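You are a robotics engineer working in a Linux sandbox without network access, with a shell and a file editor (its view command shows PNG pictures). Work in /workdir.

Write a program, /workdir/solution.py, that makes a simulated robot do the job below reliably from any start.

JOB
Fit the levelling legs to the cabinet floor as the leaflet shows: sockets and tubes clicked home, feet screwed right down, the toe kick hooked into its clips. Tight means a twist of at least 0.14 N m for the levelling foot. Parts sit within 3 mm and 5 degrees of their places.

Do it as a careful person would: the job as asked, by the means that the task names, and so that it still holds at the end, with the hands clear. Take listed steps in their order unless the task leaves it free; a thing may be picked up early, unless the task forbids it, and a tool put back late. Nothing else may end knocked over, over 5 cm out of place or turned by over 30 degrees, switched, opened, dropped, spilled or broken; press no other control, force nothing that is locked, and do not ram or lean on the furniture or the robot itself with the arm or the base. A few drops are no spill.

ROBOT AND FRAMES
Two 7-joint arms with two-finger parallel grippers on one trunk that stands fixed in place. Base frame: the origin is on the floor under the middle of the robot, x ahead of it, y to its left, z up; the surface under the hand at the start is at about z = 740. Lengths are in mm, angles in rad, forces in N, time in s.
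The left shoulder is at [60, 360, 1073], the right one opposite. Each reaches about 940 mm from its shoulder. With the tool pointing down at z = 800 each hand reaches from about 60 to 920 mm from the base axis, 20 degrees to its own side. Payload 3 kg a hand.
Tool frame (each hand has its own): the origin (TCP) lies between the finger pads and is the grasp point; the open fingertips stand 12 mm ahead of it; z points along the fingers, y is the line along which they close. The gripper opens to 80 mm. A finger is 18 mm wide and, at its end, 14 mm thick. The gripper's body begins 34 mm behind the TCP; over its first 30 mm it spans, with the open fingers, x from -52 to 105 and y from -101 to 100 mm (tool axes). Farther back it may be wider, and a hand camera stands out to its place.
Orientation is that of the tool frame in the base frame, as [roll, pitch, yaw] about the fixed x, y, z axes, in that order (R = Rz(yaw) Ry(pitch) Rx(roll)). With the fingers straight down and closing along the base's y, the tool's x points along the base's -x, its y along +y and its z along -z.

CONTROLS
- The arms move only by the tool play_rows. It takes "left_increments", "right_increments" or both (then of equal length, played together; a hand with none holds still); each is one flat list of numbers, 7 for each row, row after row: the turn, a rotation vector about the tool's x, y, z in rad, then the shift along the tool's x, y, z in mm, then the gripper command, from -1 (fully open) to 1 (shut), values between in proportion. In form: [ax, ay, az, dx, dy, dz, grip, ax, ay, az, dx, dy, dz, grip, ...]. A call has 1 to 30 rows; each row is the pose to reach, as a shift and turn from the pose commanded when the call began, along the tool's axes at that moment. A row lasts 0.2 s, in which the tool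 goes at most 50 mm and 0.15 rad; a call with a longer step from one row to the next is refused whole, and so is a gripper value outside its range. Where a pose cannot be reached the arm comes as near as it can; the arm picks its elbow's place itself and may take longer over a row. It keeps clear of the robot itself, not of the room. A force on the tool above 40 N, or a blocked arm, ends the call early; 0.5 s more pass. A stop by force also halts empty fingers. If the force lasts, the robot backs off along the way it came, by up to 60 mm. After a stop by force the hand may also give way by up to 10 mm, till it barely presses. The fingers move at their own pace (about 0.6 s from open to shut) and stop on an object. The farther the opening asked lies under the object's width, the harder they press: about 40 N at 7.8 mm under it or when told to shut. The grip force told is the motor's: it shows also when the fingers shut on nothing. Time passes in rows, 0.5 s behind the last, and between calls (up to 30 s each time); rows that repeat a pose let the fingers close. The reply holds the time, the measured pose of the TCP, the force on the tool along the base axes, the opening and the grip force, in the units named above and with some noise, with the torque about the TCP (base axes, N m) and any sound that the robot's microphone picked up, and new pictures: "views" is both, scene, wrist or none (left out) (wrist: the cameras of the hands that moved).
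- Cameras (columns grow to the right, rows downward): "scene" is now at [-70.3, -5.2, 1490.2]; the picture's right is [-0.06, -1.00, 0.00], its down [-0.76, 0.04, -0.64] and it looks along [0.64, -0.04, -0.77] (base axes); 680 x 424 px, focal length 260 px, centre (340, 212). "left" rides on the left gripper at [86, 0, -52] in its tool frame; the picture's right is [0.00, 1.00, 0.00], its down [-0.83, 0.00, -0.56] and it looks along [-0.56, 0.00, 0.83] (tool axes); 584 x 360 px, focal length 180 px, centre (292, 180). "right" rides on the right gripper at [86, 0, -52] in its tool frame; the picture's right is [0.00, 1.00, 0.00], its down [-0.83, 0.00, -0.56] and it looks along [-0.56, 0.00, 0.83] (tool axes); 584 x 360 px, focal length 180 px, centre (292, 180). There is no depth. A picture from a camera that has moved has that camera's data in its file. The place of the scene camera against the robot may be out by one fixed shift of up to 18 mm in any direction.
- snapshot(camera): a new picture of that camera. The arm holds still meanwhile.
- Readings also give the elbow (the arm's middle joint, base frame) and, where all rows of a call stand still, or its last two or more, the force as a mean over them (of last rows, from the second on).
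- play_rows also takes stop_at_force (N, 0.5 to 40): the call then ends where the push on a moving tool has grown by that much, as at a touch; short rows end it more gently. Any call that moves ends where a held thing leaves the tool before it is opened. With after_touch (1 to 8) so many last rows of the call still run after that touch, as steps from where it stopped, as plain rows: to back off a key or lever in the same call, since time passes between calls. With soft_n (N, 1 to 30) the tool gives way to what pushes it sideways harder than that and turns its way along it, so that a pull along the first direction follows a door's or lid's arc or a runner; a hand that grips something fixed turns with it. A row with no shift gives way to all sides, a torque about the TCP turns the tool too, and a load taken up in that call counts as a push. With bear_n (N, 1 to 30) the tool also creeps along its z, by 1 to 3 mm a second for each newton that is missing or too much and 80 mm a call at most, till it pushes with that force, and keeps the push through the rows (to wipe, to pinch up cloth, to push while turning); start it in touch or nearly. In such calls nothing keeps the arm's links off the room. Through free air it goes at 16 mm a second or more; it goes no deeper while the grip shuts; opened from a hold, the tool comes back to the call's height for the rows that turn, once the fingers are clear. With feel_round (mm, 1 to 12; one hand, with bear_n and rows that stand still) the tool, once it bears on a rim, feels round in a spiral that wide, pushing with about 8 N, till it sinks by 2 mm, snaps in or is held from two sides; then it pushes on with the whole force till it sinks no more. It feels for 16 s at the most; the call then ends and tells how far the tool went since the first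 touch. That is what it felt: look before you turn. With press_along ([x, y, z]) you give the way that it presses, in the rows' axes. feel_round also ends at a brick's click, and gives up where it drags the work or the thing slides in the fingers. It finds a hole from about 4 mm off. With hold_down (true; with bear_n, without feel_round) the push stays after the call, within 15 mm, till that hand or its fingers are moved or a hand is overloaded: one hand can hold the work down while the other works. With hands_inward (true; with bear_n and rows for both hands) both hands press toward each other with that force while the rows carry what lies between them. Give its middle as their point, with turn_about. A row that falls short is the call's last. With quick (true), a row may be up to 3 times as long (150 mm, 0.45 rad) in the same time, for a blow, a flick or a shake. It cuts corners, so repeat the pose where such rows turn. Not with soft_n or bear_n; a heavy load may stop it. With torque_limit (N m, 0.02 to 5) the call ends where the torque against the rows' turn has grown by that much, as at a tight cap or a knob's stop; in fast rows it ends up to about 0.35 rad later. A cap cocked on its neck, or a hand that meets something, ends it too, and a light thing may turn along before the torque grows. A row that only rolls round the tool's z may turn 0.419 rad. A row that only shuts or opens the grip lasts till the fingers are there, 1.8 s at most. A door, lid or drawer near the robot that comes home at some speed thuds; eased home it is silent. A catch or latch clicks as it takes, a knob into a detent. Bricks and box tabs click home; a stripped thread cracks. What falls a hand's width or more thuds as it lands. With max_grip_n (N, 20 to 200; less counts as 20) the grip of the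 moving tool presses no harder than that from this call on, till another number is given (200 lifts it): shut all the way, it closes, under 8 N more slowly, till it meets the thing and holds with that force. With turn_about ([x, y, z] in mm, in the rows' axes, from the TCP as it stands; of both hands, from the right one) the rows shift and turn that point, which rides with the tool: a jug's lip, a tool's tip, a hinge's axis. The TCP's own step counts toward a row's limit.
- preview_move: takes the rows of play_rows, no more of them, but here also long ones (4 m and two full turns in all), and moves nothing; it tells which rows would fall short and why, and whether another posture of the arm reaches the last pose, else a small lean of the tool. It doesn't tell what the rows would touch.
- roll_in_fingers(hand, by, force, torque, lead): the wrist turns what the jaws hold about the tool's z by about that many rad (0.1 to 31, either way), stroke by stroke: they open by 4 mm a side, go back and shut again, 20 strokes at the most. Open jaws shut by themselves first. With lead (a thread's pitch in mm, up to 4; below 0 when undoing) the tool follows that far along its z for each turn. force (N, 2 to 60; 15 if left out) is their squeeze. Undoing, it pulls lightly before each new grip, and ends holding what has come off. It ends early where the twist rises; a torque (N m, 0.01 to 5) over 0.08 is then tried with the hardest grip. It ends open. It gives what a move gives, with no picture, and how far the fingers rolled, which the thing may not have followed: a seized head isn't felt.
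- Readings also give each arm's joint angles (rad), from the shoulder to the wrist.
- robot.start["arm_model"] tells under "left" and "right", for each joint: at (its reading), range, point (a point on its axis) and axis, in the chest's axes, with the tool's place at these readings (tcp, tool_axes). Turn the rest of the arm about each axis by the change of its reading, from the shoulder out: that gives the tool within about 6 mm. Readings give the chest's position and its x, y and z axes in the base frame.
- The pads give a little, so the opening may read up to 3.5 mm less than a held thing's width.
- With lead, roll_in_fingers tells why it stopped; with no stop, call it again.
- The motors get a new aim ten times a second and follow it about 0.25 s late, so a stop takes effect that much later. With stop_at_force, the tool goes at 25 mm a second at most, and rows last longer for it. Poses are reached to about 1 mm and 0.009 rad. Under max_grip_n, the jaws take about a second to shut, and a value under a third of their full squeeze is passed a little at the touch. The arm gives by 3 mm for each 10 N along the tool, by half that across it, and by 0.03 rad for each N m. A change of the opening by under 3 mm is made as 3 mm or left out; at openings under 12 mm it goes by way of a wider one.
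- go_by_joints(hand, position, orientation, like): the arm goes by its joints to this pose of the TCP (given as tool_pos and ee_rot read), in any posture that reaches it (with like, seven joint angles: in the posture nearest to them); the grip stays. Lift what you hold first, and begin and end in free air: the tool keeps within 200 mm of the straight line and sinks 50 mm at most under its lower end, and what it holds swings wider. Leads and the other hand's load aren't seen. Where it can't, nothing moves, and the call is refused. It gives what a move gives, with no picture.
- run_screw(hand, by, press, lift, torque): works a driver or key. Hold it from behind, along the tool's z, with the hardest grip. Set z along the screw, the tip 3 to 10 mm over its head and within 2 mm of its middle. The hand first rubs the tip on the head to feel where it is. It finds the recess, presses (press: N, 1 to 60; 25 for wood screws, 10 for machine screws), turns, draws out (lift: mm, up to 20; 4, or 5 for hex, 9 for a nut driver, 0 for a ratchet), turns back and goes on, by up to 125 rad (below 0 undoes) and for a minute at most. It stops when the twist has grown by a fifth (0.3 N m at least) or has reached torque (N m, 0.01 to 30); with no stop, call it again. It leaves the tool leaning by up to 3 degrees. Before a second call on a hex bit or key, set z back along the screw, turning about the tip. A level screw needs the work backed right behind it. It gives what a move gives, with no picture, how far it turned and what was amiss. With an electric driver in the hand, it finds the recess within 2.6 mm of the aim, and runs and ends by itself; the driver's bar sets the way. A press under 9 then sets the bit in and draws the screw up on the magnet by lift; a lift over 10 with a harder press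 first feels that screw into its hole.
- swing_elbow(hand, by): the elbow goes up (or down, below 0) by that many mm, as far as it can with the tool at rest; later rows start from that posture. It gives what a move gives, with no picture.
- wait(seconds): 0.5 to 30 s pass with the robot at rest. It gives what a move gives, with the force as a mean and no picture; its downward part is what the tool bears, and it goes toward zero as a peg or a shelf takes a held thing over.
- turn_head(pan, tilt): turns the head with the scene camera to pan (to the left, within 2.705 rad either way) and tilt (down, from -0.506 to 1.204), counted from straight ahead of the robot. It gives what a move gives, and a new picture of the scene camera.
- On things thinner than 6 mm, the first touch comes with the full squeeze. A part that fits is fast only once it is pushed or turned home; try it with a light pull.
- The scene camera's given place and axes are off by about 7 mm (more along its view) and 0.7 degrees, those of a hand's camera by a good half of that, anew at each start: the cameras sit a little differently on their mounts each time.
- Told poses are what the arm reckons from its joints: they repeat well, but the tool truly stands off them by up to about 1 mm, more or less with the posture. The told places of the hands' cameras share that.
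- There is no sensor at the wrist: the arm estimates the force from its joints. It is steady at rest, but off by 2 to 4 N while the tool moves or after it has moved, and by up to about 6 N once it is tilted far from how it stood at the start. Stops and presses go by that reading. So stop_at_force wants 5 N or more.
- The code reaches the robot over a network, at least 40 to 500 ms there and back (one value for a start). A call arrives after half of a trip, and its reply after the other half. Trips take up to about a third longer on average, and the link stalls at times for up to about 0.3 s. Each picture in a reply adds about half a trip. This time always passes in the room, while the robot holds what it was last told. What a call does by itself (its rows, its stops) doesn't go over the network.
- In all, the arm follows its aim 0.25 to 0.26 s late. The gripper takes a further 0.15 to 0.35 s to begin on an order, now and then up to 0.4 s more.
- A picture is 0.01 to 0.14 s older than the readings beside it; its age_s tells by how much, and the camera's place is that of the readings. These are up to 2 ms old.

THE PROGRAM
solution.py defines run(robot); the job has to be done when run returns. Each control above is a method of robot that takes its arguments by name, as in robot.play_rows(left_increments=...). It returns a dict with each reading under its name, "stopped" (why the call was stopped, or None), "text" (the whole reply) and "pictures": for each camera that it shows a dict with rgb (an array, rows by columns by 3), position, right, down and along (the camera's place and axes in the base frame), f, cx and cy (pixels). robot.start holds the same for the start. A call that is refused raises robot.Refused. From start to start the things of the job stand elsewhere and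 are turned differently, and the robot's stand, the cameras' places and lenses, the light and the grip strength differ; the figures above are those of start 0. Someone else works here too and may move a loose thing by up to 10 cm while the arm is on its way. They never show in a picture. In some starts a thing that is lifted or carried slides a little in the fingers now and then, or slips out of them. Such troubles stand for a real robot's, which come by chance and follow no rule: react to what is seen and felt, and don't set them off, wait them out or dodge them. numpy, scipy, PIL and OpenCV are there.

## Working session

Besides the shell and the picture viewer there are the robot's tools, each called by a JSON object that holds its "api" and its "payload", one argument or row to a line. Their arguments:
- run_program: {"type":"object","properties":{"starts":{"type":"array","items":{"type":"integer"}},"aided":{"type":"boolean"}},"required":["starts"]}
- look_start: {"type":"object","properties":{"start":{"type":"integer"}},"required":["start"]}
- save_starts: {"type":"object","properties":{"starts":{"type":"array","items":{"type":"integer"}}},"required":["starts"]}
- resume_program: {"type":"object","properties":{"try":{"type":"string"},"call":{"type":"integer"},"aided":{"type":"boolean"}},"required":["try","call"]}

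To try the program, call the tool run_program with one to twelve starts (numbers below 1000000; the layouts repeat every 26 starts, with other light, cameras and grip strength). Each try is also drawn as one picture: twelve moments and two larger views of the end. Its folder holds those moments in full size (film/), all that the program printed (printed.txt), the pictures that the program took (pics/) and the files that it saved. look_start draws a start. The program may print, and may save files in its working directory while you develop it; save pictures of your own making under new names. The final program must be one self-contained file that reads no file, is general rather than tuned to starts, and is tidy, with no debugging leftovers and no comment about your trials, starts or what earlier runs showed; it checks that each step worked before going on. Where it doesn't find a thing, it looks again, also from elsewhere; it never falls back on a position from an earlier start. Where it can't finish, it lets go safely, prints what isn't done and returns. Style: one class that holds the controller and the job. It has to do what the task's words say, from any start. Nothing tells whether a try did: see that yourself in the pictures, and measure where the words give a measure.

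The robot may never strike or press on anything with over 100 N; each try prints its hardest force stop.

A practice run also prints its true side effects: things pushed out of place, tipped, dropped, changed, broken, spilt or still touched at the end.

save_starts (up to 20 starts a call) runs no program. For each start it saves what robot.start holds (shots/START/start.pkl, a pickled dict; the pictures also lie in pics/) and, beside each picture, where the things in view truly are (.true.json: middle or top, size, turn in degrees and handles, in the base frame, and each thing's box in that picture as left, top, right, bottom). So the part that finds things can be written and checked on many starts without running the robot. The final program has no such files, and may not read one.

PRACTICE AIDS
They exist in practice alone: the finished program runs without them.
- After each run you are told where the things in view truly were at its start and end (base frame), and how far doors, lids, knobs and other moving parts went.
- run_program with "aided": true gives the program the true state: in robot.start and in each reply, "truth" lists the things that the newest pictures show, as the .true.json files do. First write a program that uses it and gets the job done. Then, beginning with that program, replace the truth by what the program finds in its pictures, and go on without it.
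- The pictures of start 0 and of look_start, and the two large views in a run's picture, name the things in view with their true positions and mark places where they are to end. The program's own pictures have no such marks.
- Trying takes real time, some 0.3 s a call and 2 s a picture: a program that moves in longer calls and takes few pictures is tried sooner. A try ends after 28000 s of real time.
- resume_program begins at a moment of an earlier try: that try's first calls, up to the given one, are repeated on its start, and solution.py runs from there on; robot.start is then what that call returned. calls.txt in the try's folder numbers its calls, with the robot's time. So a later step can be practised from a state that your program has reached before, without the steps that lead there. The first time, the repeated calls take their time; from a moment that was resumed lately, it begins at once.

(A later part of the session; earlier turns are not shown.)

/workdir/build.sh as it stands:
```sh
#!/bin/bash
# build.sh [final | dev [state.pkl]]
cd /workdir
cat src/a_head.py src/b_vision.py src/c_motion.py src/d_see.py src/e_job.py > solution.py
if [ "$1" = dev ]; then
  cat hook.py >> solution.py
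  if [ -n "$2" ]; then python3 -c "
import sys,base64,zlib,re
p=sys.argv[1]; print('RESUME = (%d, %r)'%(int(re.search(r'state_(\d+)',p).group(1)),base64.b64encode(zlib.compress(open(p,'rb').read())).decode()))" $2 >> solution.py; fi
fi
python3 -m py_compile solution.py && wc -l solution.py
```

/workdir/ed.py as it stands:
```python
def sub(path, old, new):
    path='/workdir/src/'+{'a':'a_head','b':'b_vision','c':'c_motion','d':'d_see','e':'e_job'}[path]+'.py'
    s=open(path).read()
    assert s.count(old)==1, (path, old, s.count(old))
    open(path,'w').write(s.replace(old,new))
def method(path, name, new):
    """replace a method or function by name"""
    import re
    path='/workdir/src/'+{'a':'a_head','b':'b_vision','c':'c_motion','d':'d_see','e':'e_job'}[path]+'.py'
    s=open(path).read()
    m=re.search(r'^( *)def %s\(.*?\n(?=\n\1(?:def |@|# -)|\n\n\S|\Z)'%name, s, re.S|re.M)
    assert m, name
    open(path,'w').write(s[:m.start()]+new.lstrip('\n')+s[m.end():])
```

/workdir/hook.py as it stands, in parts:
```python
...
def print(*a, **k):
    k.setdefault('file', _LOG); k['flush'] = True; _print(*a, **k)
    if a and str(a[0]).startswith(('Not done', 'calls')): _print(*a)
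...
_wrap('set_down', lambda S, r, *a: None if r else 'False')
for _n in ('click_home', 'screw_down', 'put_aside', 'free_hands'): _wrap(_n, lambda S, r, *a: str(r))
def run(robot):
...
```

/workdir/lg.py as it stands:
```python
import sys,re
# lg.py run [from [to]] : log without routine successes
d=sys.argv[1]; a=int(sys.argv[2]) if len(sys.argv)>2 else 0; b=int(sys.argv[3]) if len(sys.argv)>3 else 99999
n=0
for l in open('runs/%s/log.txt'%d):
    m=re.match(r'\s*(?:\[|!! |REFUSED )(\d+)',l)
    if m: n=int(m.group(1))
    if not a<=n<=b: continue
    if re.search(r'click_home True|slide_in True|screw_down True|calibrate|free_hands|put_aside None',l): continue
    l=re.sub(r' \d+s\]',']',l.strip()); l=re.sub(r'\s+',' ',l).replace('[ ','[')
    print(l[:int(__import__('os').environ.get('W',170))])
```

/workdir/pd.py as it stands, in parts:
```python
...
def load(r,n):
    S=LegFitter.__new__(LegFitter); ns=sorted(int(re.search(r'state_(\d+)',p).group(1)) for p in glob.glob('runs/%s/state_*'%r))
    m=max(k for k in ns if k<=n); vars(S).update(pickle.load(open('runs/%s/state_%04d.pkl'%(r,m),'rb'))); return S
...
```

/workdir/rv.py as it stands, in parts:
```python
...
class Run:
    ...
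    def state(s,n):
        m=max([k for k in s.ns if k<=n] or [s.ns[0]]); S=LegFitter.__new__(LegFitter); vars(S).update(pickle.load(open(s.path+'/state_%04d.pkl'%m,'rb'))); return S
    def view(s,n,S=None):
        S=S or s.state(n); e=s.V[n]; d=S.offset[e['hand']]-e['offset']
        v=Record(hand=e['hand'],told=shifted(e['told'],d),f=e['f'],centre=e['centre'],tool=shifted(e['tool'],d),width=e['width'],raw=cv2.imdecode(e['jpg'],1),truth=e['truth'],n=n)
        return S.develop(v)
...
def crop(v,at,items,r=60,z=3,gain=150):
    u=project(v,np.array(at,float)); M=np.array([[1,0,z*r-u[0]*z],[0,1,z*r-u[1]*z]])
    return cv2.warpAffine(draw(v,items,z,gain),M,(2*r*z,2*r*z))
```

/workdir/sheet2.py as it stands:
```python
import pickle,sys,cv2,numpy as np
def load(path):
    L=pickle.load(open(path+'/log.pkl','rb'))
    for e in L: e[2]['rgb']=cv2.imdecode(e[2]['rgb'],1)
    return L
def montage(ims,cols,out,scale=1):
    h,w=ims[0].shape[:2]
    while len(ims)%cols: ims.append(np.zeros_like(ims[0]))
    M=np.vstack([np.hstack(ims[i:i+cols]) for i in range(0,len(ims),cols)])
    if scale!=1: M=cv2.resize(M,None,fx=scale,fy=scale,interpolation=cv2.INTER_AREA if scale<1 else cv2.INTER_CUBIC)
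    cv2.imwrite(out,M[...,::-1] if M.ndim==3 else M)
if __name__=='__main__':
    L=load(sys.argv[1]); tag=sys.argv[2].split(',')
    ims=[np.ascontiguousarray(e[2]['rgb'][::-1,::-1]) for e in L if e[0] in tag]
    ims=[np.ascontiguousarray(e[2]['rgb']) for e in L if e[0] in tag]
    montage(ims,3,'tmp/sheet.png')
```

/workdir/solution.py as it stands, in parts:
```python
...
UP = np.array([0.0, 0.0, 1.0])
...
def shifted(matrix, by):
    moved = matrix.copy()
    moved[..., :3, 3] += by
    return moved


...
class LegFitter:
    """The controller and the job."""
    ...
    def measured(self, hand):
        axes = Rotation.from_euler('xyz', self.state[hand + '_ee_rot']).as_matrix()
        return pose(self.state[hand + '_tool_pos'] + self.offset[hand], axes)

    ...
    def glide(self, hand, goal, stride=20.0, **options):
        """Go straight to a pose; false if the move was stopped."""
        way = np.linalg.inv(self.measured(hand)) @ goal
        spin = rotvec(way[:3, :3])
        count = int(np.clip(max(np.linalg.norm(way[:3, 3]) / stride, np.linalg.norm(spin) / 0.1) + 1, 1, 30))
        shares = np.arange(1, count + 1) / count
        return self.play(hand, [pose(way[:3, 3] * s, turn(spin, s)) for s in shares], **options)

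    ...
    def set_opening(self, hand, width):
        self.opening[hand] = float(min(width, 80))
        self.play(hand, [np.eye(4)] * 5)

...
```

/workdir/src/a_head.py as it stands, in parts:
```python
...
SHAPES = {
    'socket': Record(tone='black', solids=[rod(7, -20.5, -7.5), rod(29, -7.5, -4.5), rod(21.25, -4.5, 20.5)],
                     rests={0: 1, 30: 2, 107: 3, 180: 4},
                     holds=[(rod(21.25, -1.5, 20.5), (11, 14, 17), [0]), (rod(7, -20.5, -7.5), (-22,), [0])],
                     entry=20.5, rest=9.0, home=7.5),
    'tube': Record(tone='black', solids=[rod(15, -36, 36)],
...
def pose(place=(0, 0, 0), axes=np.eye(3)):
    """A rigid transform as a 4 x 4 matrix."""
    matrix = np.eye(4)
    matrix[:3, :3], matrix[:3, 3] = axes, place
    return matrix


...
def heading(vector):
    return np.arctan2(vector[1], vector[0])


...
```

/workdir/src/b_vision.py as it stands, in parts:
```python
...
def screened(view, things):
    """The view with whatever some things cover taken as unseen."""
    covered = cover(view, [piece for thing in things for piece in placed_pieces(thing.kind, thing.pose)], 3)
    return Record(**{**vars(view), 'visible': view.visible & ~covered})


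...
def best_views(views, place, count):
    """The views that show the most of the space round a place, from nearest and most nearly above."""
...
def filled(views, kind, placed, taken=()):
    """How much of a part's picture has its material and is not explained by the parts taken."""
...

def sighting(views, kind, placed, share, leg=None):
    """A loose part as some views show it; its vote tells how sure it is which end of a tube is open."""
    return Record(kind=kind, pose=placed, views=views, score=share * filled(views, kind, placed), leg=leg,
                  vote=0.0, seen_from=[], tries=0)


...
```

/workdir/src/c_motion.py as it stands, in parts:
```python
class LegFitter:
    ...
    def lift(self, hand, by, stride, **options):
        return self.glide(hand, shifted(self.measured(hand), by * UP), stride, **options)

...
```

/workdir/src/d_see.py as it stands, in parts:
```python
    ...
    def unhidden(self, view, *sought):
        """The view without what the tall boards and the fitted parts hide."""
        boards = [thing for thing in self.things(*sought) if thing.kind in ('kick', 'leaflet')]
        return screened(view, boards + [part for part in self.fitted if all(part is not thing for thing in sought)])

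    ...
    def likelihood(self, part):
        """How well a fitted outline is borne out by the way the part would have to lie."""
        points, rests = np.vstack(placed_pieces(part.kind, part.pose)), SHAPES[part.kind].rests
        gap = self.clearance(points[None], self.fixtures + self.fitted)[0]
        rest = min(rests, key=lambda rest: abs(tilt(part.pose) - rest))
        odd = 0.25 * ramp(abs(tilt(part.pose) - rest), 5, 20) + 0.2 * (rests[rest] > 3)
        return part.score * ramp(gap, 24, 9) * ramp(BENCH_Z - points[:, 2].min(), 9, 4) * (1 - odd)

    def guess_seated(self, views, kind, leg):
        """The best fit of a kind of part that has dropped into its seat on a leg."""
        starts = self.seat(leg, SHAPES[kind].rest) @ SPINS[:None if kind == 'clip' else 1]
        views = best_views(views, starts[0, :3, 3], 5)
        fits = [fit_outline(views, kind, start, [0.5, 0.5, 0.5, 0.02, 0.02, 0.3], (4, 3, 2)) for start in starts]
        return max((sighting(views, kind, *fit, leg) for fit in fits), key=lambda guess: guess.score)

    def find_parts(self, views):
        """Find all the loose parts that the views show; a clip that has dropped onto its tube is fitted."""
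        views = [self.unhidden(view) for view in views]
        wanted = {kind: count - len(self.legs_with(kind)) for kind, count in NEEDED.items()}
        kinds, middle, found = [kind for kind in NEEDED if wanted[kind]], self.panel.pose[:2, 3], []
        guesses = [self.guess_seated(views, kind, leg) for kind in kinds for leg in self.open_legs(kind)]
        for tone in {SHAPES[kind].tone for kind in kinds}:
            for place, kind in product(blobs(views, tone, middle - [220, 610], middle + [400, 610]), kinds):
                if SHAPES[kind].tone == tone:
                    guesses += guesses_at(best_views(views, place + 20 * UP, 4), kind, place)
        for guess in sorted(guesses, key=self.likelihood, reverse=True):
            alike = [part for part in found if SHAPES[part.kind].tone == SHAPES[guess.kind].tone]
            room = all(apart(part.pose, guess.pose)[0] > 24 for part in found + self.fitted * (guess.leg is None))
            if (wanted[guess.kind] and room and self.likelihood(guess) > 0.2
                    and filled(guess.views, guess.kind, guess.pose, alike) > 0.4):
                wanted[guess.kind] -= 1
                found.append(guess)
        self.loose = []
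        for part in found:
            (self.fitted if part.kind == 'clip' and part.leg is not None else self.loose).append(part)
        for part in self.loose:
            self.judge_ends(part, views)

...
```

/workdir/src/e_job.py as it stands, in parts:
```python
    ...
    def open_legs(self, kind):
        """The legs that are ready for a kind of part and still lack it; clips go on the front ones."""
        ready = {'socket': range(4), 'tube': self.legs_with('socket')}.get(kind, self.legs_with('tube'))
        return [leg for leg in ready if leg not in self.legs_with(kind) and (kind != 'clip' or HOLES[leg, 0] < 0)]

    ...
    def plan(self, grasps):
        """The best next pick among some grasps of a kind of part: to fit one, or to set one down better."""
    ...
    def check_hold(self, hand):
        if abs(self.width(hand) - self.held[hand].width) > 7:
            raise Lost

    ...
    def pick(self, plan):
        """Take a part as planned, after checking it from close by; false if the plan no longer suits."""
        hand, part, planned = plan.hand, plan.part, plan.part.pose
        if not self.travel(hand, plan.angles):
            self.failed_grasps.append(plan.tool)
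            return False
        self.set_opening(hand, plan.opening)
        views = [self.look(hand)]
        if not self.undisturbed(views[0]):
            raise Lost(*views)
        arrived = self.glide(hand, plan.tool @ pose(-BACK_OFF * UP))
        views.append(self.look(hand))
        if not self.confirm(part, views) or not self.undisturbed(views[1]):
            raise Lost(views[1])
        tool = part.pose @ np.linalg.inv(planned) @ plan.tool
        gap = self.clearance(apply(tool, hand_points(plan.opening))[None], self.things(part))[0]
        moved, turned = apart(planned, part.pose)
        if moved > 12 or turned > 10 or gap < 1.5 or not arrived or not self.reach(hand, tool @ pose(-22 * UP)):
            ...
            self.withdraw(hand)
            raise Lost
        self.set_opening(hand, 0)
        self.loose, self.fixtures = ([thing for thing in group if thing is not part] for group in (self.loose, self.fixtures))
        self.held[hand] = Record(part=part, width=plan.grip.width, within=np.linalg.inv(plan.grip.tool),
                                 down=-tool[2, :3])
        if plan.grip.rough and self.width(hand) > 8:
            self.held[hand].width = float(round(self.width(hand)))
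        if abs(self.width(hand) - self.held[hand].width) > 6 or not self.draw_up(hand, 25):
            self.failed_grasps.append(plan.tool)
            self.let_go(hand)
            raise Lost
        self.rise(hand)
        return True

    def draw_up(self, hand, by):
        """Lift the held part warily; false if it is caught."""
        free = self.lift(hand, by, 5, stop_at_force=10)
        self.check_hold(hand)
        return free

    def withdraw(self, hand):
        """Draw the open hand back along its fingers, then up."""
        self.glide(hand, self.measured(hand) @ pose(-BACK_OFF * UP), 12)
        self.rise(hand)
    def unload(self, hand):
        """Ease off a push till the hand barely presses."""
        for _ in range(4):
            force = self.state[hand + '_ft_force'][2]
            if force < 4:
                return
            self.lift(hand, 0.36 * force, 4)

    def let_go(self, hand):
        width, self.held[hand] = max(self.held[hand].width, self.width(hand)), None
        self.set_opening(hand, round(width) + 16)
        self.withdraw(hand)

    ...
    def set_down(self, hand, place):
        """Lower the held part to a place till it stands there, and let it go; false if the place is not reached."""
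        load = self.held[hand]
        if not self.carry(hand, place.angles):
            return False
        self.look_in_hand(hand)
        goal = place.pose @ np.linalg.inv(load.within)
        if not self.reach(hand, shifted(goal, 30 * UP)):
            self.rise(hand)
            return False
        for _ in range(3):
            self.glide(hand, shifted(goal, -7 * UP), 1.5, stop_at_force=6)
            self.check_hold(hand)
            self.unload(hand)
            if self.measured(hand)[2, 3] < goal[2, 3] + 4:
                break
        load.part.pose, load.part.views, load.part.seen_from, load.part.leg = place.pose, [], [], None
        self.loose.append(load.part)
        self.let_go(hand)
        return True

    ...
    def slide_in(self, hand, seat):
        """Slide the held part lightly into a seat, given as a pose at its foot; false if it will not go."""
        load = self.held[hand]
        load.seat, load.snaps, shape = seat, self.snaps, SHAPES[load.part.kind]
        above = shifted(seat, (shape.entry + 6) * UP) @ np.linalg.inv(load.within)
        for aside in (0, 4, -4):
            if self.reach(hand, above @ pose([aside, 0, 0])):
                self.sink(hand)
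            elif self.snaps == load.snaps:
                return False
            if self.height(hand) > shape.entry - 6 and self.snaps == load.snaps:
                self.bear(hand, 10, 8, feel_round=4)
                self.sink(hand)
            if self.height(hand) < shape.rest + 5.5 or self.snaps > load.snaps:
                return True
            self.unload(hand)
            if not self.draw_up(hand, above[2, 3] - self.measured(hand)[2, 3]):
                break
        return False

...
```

```bash
cd /workdir && for s in 1 2; do echo == $s; grep -A4 PROBE runs/020_start$s/log.txt | grep -v "free_hands\|^--" | cut -c1-150 | head -32; done
```

```text
== 1
  [93] PROBE drop socket
  [93] slide_in LOST
  [139 186s] find_parts f0 s0 s0 s30 c0 s0 t89v2 t90v2 c0 t90v0 f0 t86v2 f0 f0 fitted0
  [139 186s] plan right socket at[ 619. -110.  765.] t0 lean0 gap10 cost3 -> fit
  [210] PROBE drop socket
  [210] slide_in LOST
  [256 366s] find_parts t86v2 s0 f0 t90v2 c0 s0 t84v2 t89v0 f0 c1 f0 f0 fitted2
  [256 366s] plan left socket at[749.  90. 764.] t0 lean0 gap12 cost3 -> fit
  [381] PROBE drop tube
  [381] slide_in LOST
  [426 646s] find_parts f0 t90v1 t0v2L0 c0 c0 t90v0 f0 f0 f0 t84v2 fitted4
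  [426 646s] plan right tube at[ 747. -110.  800.] t0 lean0 gap12 cost3 -> fit
  [569] PROBE drop tube
  [569] slide_in LOST
  [614 948s] find_parts f0 c0 c0 t0v2L2 t90v2 f0 f0 f0 fitted6
  [614 948s] plan right tube at[ 617. -110.  800.] t0 lean0 gap12 cost3 -> fit
  [736] PROBE drop clip
  [736] slide_in LOST
  [781 1208s] find_parts f0 f0 c0 f0 f0 fitted8
  [825 1258s] find_parts f0 f0 f0 c0 f0 fitted8
== 2
  [91] PROBE drop socket
  [91] slide_in LOST
  [137 186s] find_parts f0 s2 t89v0 s0 t89v0 t88v2 s0 t93v2 c0 s30 c0 f0 f0 f7 fitted0
  [137 186s] plan left socket at[749.  40. 765.] t0 lean0 gap12 cost3 -> fit
  [189] PROBE drop socket
  [189] slide_in LOST
  [235 349s] find_parts f0 t89v0 t89v0 s0 c0 t87v2 s30 t92v2 f0 c0 f0 s0 f0 fitted1
  [235 349s] plan right socket at[617.  39. 765.] t0 lean0 gap9 cost3 -> fit
  [469] PROBE drop tube
  [469] slide_in LOST
  [514 811s] find_parts f1 t90v0 t88v2 c0 t92v2 c0 t0v2L0 f0 f0 f0 fitted4
  [514 811s] plan right tube at[ 747. -160.  800.] t0 lean0 gap12 cost3 -> fit
  [641] PROBE drop tube
  [641] slide_in LOST
  [687 1091s] find_parts t0v2L1 f0 f0 t93v2 c1 f0 f0 c0 fitted6
  [687 1091s] plan left tube at[747.  39. 800.] t0 lean0 gap12 cost3 -> fit
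  [782] PROBE drop clip
  [782] slide_in LOST
  [827 1316s] find_parts f0 c0 f0 f0 f0 fitted8
  [871 1370s] find_parts f0 f0 f0 c0 f0 fitted8
  [978] PROBE drop clip
  [978] slide_in LOST
  [1023 1600s] find_parts f0 f0 f0 f7 c20 fitted8
  [1068 1657s] find_parts f0 f0 f1 f0 fitted8
```

```bash
cd /workdir && cat rv.py; cat pd.py | head -30
```

```text
import pickle,time,sys,glob,re,os
exec(''.join(open('src/%s.py'%n).read() for n in('a_head','b_vision','c_motion','d_see','e_job')))
from sheet2 import montage
np.set_printoptions(precision=2,suppress=True,linewidth=190)
def views_in(path):
    f=open(path+'/views.pkl','rb'); out=[]
    try:
        while True:
            e=pickle.load(f); out+=e if isinstance(e,list) else [e]
    except (EOFError,pickle.UnpicklingError): return out
class Run:
        s.path=path; s.V={v['n']:v for v in views_in(path)}
        s.ns=sorted(int(re.search(r'state_(\d+)',p).group(1)) for p in glob.glob(path+'/state_*'))
    def state(s,n):
        m=max([k for k in s.ns if k<=n] or [s.ns[0]]); S=LegFitter.__new__(LegFitter); vars(S).update(pickle.load(open(s.path+'/state_%04d.pkl'%m,'rb'))); return S
    def view(s,n,S=None):
        S=S or s.state(n); e=s.V[n]; d=S.offset[e['hand']]-e['offset']
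        v=Record(hand=e['hand'],told=shifted(e['told'],d),f=e['f'],centre=e['centre'],tool=shifted(e['tool'],d),width=e['width'],raw=cv2.imdecode(e['jpg'],1),truth=e['truth'],n=n)
        return S.develop(v)
def draw(v,items,z=1,gain=150):
    im=cv2.resize(np.clip(v.rgb*(gain/127.5),0,255).astype(np.uint8),None,fx=z,fy=z,interpolation=cv2.INTER_CUBIC)
    for i,(k,p) in enumerate(items):
        for u in project(v,outline(v,k,p,3)[0]):
            if abs(u).max()<2000: cv2.circle(im,tuple(np.round((u+.5)*z-.5).astype(int).tolist()),0,[(0,255,0),(255,0,255),(0,200,255)][i%3],-1)
    return im
def crop(v,at,items,r=60,z=3,gain=150):
    u=project(v,np.array(at,float)); M=np.array([[1,0,z*r-u[0]*z],[0,1,z*r-u[1]*z]])
    return cv2.warpAffine(draw(v,items,z,gain),M,(2*r*z,2*r*z))
from rv import *
import cv2
def topview(S,tools=(),z=1.0):
    im=np.full((int(720*z),int(1300*z),3),60,np.uint8)
    f=lambda P:np.round(np.column_stack([(650-P[:,1])*z,(1080-P[:,0])*z])).astype(np.int32)
    col=dict(panel=(150,150,150),jig=(90,60,30),rack=(170,130,80),leaflet=(230,230,230),kick=(200,200,255),holder=(90,60,30),socket=(0,0,0),tube=(30,30,90),clip=(255,140,0),foot=(100,130,200))
    for t in sorted(S.things(),key=lambda t:t.pose[2,3]):
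        for p in placed_pieces(t.kind,t.pose):
            h=cv2.convexHull(f(p)); cv2.fillConvexPoly(im,h,col[t.kind]); cv2.polylines(im,[h],True,(255,255,255),1)
        if t.kind=='tube': cv2.circle(im,tuple(f(apply(t.pose,[[0,0,36]]))[0].tolist()),4,(0,255,0),-1)
    for tool,op in tools:
        for b in finger_blocks(op)+BODY_BLOCKS[:3]: cv2.polylines(im,[cv2.convexHull(f(apply(tool,b)))],True,(255,0,0),1)
    return im
def load(r,n):
    S=LegFitter.__new__(LegFitter); ns=sorted(int(re.search(r'state_(\d+)',p).group(1)) for p in glob.glob('runs/%s/state_*'%r))
    m=max(k for k in ns if k<=n); vars(S).update(pickle.load(open('runs/%s/state_%04d.pkl'%(r,m),'rb'))); return S
if __name__=='__main__':
    ims=[]
    for a in sys.argv[1:]:
        r,n,kind=a.split(':'); S=load(r,int(n)); ims.append(topview(S,z=0.8))
        print('==',a,'failed',len(S.failed_grasps))
        for p in S.loose:
            if p.kind!=kind: continue
            G=S.grasps(p,p.pose,grips(kind)); print(p.pose[:3,3],tilt(p.pose).round(),np.degrees(heading(p.pose[:3,2 if kind!='clip' else 0])).round(),'grasps',len(G),{k:sum(g.grip.picks==k for g in G) for k in range(4)})
            for h in HANDS:
                if G:
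                    st=S.postures(h,np.array([g.tool for g in G]),hand_points(80.0))[1]
                    print('   ',h,{k:(sum(g.grip.picks==k and np.isfinite(s) for g,s in zip(G,st))) for k in range(4)}, st.min().round(1))
            t0=time.time(); print('   plan',S.plan(G) is not None, round(time.time()-t0,1))
    cv2.imwrite('tmp/o.png',np.vstack(ims)[:,:,::-1])
```

```bash
cd /workdir && cat > t1.py <<'EOF'
from rv import *
ims=[]
for run,a,b in (('020_start1',737,781),('020_start2',783,827)):
    R=Run('runs/'+run); S=R.state(b); raw=[R.view(n,S) for n in R.V if a<=n<=b]; vs=[S.unhidden(v) for v in raw]
    print(run,[ (t['centre'],t['yaw']) for t in raw[0].truth if 'clip' in t['name']])
    for name,V in (('screened',vs),('raw',raw)):
      for leg in S.open_legs('clip'):
        g=S.guess_seated(V,'clip',leg); print(name,leg,len(g.views),'score %.2f filled %.2f like %.2f'%(g.score,filled(g.views,'clip',g.pose),S.likelihood(g)),np.degrees(heading(g.pose[:3,0])).round())
        if name=='raw': ims.append(np.hstack([crop(v,g.pose[:3,3],[('clip',g.pose)],45,2) for v in (g.views*5)[:5]]))
cv2.imwrite('tmp/o.png',np.vstack(ims)[:,:,::-1])
EOF
python3 t1.py
```

```text
020_start1 [([608.0, 90.0, 795.0], -94.0), ([544.0, -363.0, 749.0], -73.0)]
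screened 3 0 score 0.00 filled 0.00 like 0.00 -180.0
screened 2 0 score 0.00 filled 0.00 like 0.00 -180.0
raw 3 5 score 0.37 filled 0.57 like 0.37 176.0
raw 2 5 score 0.00 filled 0.00 like 0.00 174.0
020_start2 [([609.0, 38.0, 795.0], -79.0), ([608.0, -404.0, 749.0], -31.0)]
screened 3 0 score 0.00 filled 0.00 like 0.00 -180.0
screened 2 0 score 0.00 filled 0.00 like 0.00 -180.0
raw 3 4 score 0.44 filled 0.58 like 0.44 -169.0
raw 2 5 score 0.00 filled 0.00 like 0.00 178.0
```

View /workdir/tmp/o.png

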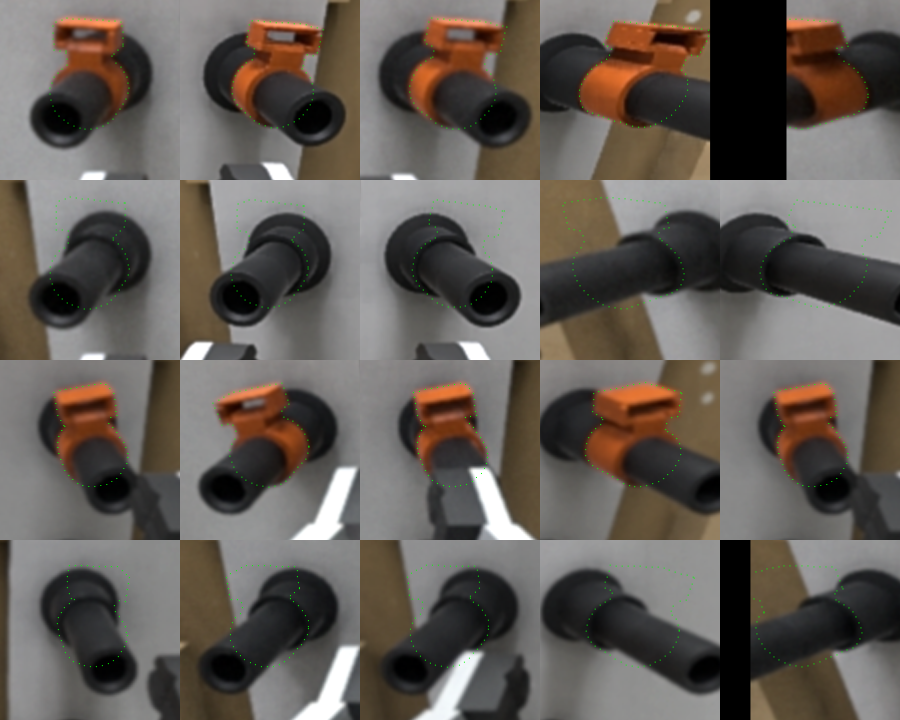

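```bash
cd /workdir && cat > /tmp/e4.py <<'EOF'
import sys; sys.path.insert(0,'/workdir')
from ed import *
sub('d', """        views = best_views(views, starts[0, :3, 3], 5)
""", """        views = best_views([screened(view, alike(kind, self.fitted)) for view in views], starts[0, :3, 3], 5)
""")
sub('d', """        views = [self.unhidden(view) for view in views]
        wanted = {kind""", """        wanted = {kind""")
sub('d', """        for tone in {SHAPES[kind].tone for kind in kinds}:
""", """        views = [self.unhidden(view) for view in views]
        for tone in {SHAPES[kind].tone for kind in kinds}:
""")
sub('d', """            alike = [part for part in found if SHAPES[part.kind].tone == SHAPES[guess.kind].tone]
""", "")
sub('d', "guess.pose, alike) > 0.4", "guess.pose, alike(guess.kind, found)) > 0.4")
sub('b', '''def sighting(''', '''def alike(kind, parts):
    """Those of some parts that have the same colour as a kind."""
    return [part for part in parts if SHAPES[part.kind].tone == SHAPES[kind].tone]


def sighting(''')
EOF
python3 /tmp/e4.py; ./build.sh dev runs/020_start1/state_0716.pkl 2>/dev/null; ls runs/020_start1 | grep state_07; ls runs/020_start2 | grep state_07;
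```

```text
1742 solution.py
state_0714.pkl
state_0781.pkl
state_0715.pkl
state_0735.pkl
state_0760.pkl
```

```bash
cd /workdir && cat > probe_drop.py <<'EOF'
_sink = LegFitter.sink; _done = {}
def _drop(S, hand):
    k = S.held[hand].part.kind; _done[k] = _done.get(k, 0) + 1
    if k != 'kick' and _done[k] in (1, 4):
        S.glide(hand, shifted(S.measured(hand), -9 * UP), 2, stop_at_force=6)
        S.set_opening(hand, S.held[hand].width + 20); S.glide(hand, shifted(S.measured(hand), 70 * UP)); S.set_opening(hand, 0)
        print('  [%d] PROBE drop %s' % (S.robot.n, k)); raise Lost
    _sink(S, hand)
LegFitter.sink = _drop
EOF
./build.sh dev runs/020_start2/state_0760.pkl && cat probe_drop.py >> solution.py; sed -n 759,762p runs/020_start2/calls.txt | cut -c1-100; grep -n "^76[01] " runs/020_start2/trace.txt | cut -c1-100
```

```text
1743 solution.py
759 1222.3 s play_rows
760 1223.3 s play_rows
761 1227.4 s go_by_joints
762 1230.4 s go_by_joints
696:760 1223s play_rows l  2x[  0.7   0.1 -36.7  -0.1] -> [616.4, -160.9, 892.8] F[-0.6, -1.4, -1.2]
699:761 1227s go_by_joints l   -> [472.6, 229.2, 977.0] F[0.0, -2.1, 0.4] w46.0 
```

{"api": "resume_program", "payload": {
  "try": "runs/020_start2",
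  "call": 760,
  "aided": true
}}

```text
start 2: the program ran to its end; ended at 2458 s after 595 calls; force stops 0; side effects: none; picture: runs/021_start2/film.png
truly, at the start (base frame, mm): toe kick clip middle [589.0, -267.0, 749.0], turned -73.0 degrees; toe kick clip middle [608.0, -404.0, 749.0], turned -31.0 degrees; toe kick board middle [665.0, -480.0, 791.0], turned 0.0 degrees; leg socket middle [691.0, 284.0, 766.0], turned -90.0 degrees; leg tube middle [504.0, 228.0, 755.0], turned 64.0 degrees; levelling foot middle [668.0, -564.0, 760.0], turned 73.0 degrees; leg socket middle [691.0, 196.0, 766.0], turned -90.0 degrees; leg tube middle [548.0, 309.0, 755.0], turned -5.0 degrees; levelling foot middle [772.0, -425.0, 762.0], turned 161.0 degrees; leg socket middle [884.0, 340.0, 760.0], turned 147.0 degrees; leg tube middle [595.0, 229.0, 755.0], turned -99.0 degrees; levelling foot middle [850.0, -232.0, 760.0], turned -161.0 degrees; leg socket middle [844.0, 180.0, 761.0], turned -129.0 degrees; leg tube middle [575.0, 390.0, 755.0], turned 176.0 degrees; levelling foot middle [853.0, -359.0, 760.0], turned -93.0 degrees; cabinet floor panel middle [660.0, -60.0, 749.0], turned -90.0 degrees
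truly, at the end (base frame, mm): toe kick clip middle [609.0, 40.0, 795.0], turned -90.0 degrees; toe kick clip middle [608.0, -159.0, 795.0], turned -90.0 degrees; toe kick board middle [575.0, -59.0, 804.0], turned -90.0 degrees; leg socket middle [749.0, -160.0, 766.0], turned -41.0 degrees; leg tube middle [620.0, 41.0, 800.0], turned 134.0 degrees; levelling foot middle [750.0, 40.0, 834.0], turned 82.0 degrees; leg socket middle [750.0, 40.0, 766.0], turned -107.0 degrees; leg tube middle [750.0, 40.0, 800.0], turned 45.0 degrees; levelling foot middle [619.0, -159.0, 834.0], turned -108.0 degrees; leg socket middle [620.0, 41.0, 766.0], turned 177.0 degrees; leg tube middle [619.0, -159.0, 800.0], turned 45.0 degrees; levelling foot middle [749.0, -160.0, 834.0], turned -85.0 degrees; leg socket middle [619.0, -159.0, 766.0], turned -112.0 degrees; leg tube middle [749.0, -160.0, 800.0], turned -8.0 degrees; levelling foot middle [620.0, 41.0, 834.0], turned -156.0 degrees
calls 1355 rss 292 time 2458 cpu 45
```

```bash
cd /workdir && python3 lg.py 021_start2 | cut -c1-130 | grep -v "confirm True\|look_in_hand moved"
```

```text
[760] plan right clip at[597. -264. 748.] t0 lean0 gap10 cost4 -> fit
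[783] PROBE drop clip
[783] slide_in LOST
[828] find_parts f0 f5 c0 f0 f0 fitted9
[828] plan right clip at[612. -395. 748.] t0 lean0 gap5 cost9 -> fit
[862] skew_of 8.6deg err[-2.8 -0.1 -0.8] dt0 dyaw-0
[883] skew_of -0.1deg err[-2. 0.3 -0.8] dt0 dyaw1
[891] skew_of 0.3deg err[-1. 0.2 -1.1] dt0 dyaw0
[891] plan right foot at[851. -359. 759.] t0 lean0 gap12 cost3 -> fit
[911] PROBE drop foot
[911] slide_in LOST
[956] find_parts f0 f0 f1L3 f0 fitted10
[956] plan right foot at[617. 39. 840.] t1 lean1 gap12 cost3 -> fit
[972] pick LOST
[1017] find_parts f0 f0 f7 f0L3 fitted10
[1017] plan right foot at[617. 40. 840.] t0 lean0 gap12 cost3 -> fit
[1045] plan right foot at[848. -232. 759.] t0 lean0 gap10 cost5 -> fit
[1069] plan right foot at[667. -564. 758.] t0 lean10 gap12 cost23 -> rest t0 lean9 at[547. -60.]
[1089] plan left foot at[547. -60. 777.] t0 lean0 gap12 cost3 -> fit
[1112] PROBE drop foot
[1112] slide_in LOST
[1157] find_parts f1L1 f5 fitted12
[1157] plan left foot at[749. 39. 841.] t1 lean1 gap12 cost3 -> fit
[1174] pick LOST
[1220] find_parts f0 f0L1 fitted12
[1220] plan left foot at[748. 40. 841.] t0 lean0 gap12 cost3 -> fit
[1247] plan right foot at[770. -427. 762.] t0 lean29 gap9 cost25 -> rest t0 lean30 at[547. -59.]
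[1269] plan left foot at[547. -59. 777.] t0 lean0 gap12 cost3 -> fit
[1304] skew_of 2.4deg err[-2.3 0.2 -0.8] dt0 dyaw1
[1312] skew_of 0.4deg err[-2.1 -0.3 -1. ] dt0 dyaw0
[1338] hang_kick None
calls 1355 rss 292 time 2458 cpu 45
```

```bash
cd /workdir && awk '{n=$1; if (n ~ /^\[/) n=substr(n,2)+0; if ((n+0>=960 && n+0<=973) || (n+0>=1023 && n+0<=1045)) print}' runs/021_start2/trace.txt | cut -c1-170
```

```text
960 1534s play_rows r  5x[ 0.   0.   0.  -0.8] -> [617.8, 39.5, 899.5] F[-0.6, -1.7, 0.7] w72.7 
961 1535s wait r   -> [617.8, 39.5, 899.5] F[-0.5, -1.5, 0.6] w72.7 
963 1536s play_rows r  1x[-0.5  0.7  0.  -0.8] -> [618.0, 40.5, 899.6] F[-1.2, -1.2, -0.1] w72.7 
964 1537s wait r   -> [618.0, 40.4, 899.6] F[-1.1, -1.3, 0.1] w72.7 
  [965 1537s] confirm True foot t0 v0.0 err[-2.6 -0.9 -1.6] dt0
966 1539s play_rows r {'stop_at_force': 12} 3x[ 1.5  0.4 23.1 -0.8] -> [615.6, 39.8, 876.6] F[0.6, -0.3, -0.5] w72.7 
967 1540s play_rows r {'stop_at_force': 12} 1x[-0.  -1.1  0.1 -0.8] -> [616.7, 38.7, 876.6] F[-0.4, -0.2, 0.5] w72.7 
968 1541s play_rows r {'stop_at_force': 9} 4x[-0.1  0.5 22.1 -0.8] -> [616.7, 38.6, 854.7] F[-0.4, -1.4, -0.1] w72.7 
969 1543s play_rows r  5x[0. 0. 0. 1.] -> [616.9, 38.3, 854.9] F[3.6, -1.6, -1.0] w47.7 
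970 1544s play_rows r {'stop_at_force': 10} 6x[ -0.  -0. -25.   1.] -> [616.9, 38.4, 855.0] F[0.1, -2.8, 0.2] w47.7 ["stopped in row 3 (right hand): the force on the tool
971 1546s play_rows r  5x[ 0.   0.   0.  -0.6] -> [616.7, 38.4, 855.1] F[-0.2, -2.8, 0.3] w63.6 
972 1548s play_rows r  4x[  0.   -0.  -45.   -0.6] -> [615.9, 39.3, 900.6] F[0.9, -1.3, -1.9] w63.6 
973 1550s play_rows r  5x[ 0.  0.  0. -1.] -> [615.9, 39.3, 900.6] F[0.6, -1.3, -1.9] w79.8 
  [973 1550s] free_hands None
1023 1616s wait r   -> [616.3, 40.3, 899.8] F[-0.5, -1.4, -1.2] w72.7 
1025 1618s play_rows r  1x[-0.3 -0.4  0.2 -0.8] -> [617.4, 41.0, 899.7] F[-0.2, -1.3, -0.3] w72.7 
1026 1619s wait r   -> [617.3, 40.9, 899.4] F[-0.2, -1.9, -0.6] w72.7 
  [1027 1619s] confirm True foot t0 v0.0 err[-1.6 -0.5 -1.6] dt0
1028 1620s play_rows r {'stop_at_force': 12} 3x[ 1.2  0.6 22.9 -0.8] -> [616.5, 39.4, 876.9] F[-0.3, -2.1, 0.1] w72.7 
1029 1622s play_rows r {'stop_at_force': 9} 4x[-0.2 -0.  22.4 -0.8] -> [616.5, 40.1, 854.1] F[-1.0, -1.1, 0.7] w72.7 
1030 1624s play_rows r  5x[0. 0. 0. 1.] -> [617.7, 39.2, 854.6] F[4.2, -1.3, -0.3] w48.3 
1031 1626s play_rows r {'stop_at_force': 10} 5x[ -0.1   0.  -25.    1. ] -> [616.1, 39.8, 878.9] F[1.4, -0.1, -3.1] w48.3 
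1032 1626s play_rows r  2x[ -0.1   0.1 -35.2   1. ] -> [616.6, 39.8, 914.9] F[-0.3, -0.7, -1.0] w48.3 
1033 1629s go_by_joints r   -> [616.4, 40.8, 929.5] F[-0.6, -1.6, -1.9] w48.3 
1034 1630s wait r   -> [616.4, 40.8, 929.3] F[-0.2, -1.3, -2.1] w48.3 
  [1035 1630s] look_in_hand moved[ 0.3 -0.   0.4] 1.1deg w48.3 err[ 0.1 -0.2 -2.3] dt-0
1036 1633s play_rows r {'stop_at_force': 12} 6x[ 0.3 -0.5 53.6  1. ] -> [616.6, 40.2, 875.8] F[-0.1, -2.3, 0.1] w48.3 
1037 1636s play_rows r {'bear_n': 8} 10x[0. 0. 0. 1.] -> [618.2, 39.4, 854.1] F[3.9, -0.1, 2.8] w48.3 
1038 1638s play_rows r {'bear_n': 8} 10x[0. 0. 0. 1.] -> [618.3, 39.5, 854.0] F[1.6, -1.4, 6.9] w48.3 
  [1038 1638s] slide_in True h82.3 off[ 1.9 -0.5]
1039 1639s play_rows r  1x[-0.   0.  -2.5  1. ] -> [618.2, 39.4, 854.1] F[2.9, -0.2, 3.3] w48.3 
1040 1642s play_rows r  5x[ 0.   0.   0.  -0.6] -> [618.4, 39.4, 854.1] F[-1.3, -0.6, 0.7] w62.2 
1041 1642s play_rows r {'stop_at_force': 12} 1x[ 2.1  0.7 -0.2 -0.6] -> [614.2, 41.0, 852.2] F[0.5, -1.3, -0.2] w62.2 
1042 1643s play_rows r {'stop_at_force': 12} 1x[-2.1 -0.9 -2.1 -0.6] -> [616.7, 39.4, 854.3] F[-1.0, -1.0, -2.4] w62.2 
1043 1709s roll_in_fingers r {'by': 22, 'torque': 0.42}  -> [618.5, 40.0, 847.3] F[0.2, -1.4, -1.0] w73.5 ['fingers rolled: 17.279', 'strokes: 7']
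1044 1735s roll_in_fingers r {'by': 22, 'torque': 0.42}  -> [618.8, 39.7, 847.3] F[0.3, -1.1, 0.4] w73.5 ['fingers rolled: 1.641', 'strokes: 3', 'stopped: the twist at th
1045 1737s play_rows r  4x[ -0.   0. -45.  -1.] -> [618.7, 39.6, 892.5] F[-0.3, -1.4, -2.8] w80.0 
  [1045 1737s] screw_down True
  [1045 1737s] plan right foot at[ 848. -232.  759.] t0 lean0 gap10 cost5 -> fit
```

```bash
cd /workdir && cat > /tmp/e5.py <<'EOF'
import sys; sys.path.insert(0,'/workdir')
from ed import *
sub('e', """ > 6 or not self.draw_up(hand, 25):
            self.failed_grasps.append(plan.tool)
            self.let_go(hand)
            raise Lost
""", """ > 6:
            self.failed_grasps.append(plan.tool)
            self.let_go(hand)
            raise Lost
        self.draw_up(hand, 25)
""")
method('e','draw_up','''
    def draw_up(self, hand, by):
        """Lift the held part warily, and let it go if it is caught."""
        free = self.lift(hand, by, 5, stop_at_force=10)
        self.check_hold(hand)
        if not free:
            self.let_go(hand)
            raise Lost
''')
sub('e', """            if not self.draw_up(hand, above[2, 3] - self.measured(hand)[2, 3]):
                break
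""", """            self.draw_up(hand, above[2, 3] - self.measured(hand)[2, 3])
""")
sub('e', """        self.unload(hand)
        load.part.vote = 0.0
""", """        self.unload(hand)
        self.draw_up(hand, 25)
        load.part.vote = 0.0
""")
EOF
python3 /tmp/e5.py; ./build.sh dev; sed -i "s/for _n in ('click_home'/_wrap('draw_up', None)\nfor _n in ('click_home'/" hook.py; ./build.sh dev; rm -rf runs/01[0-7]_*/pics; df -h /workdir | tail -1
```

```text
1745 solution.py
1746 solution.py
/dev/vda        252G  5.1G   77G   7% /
```

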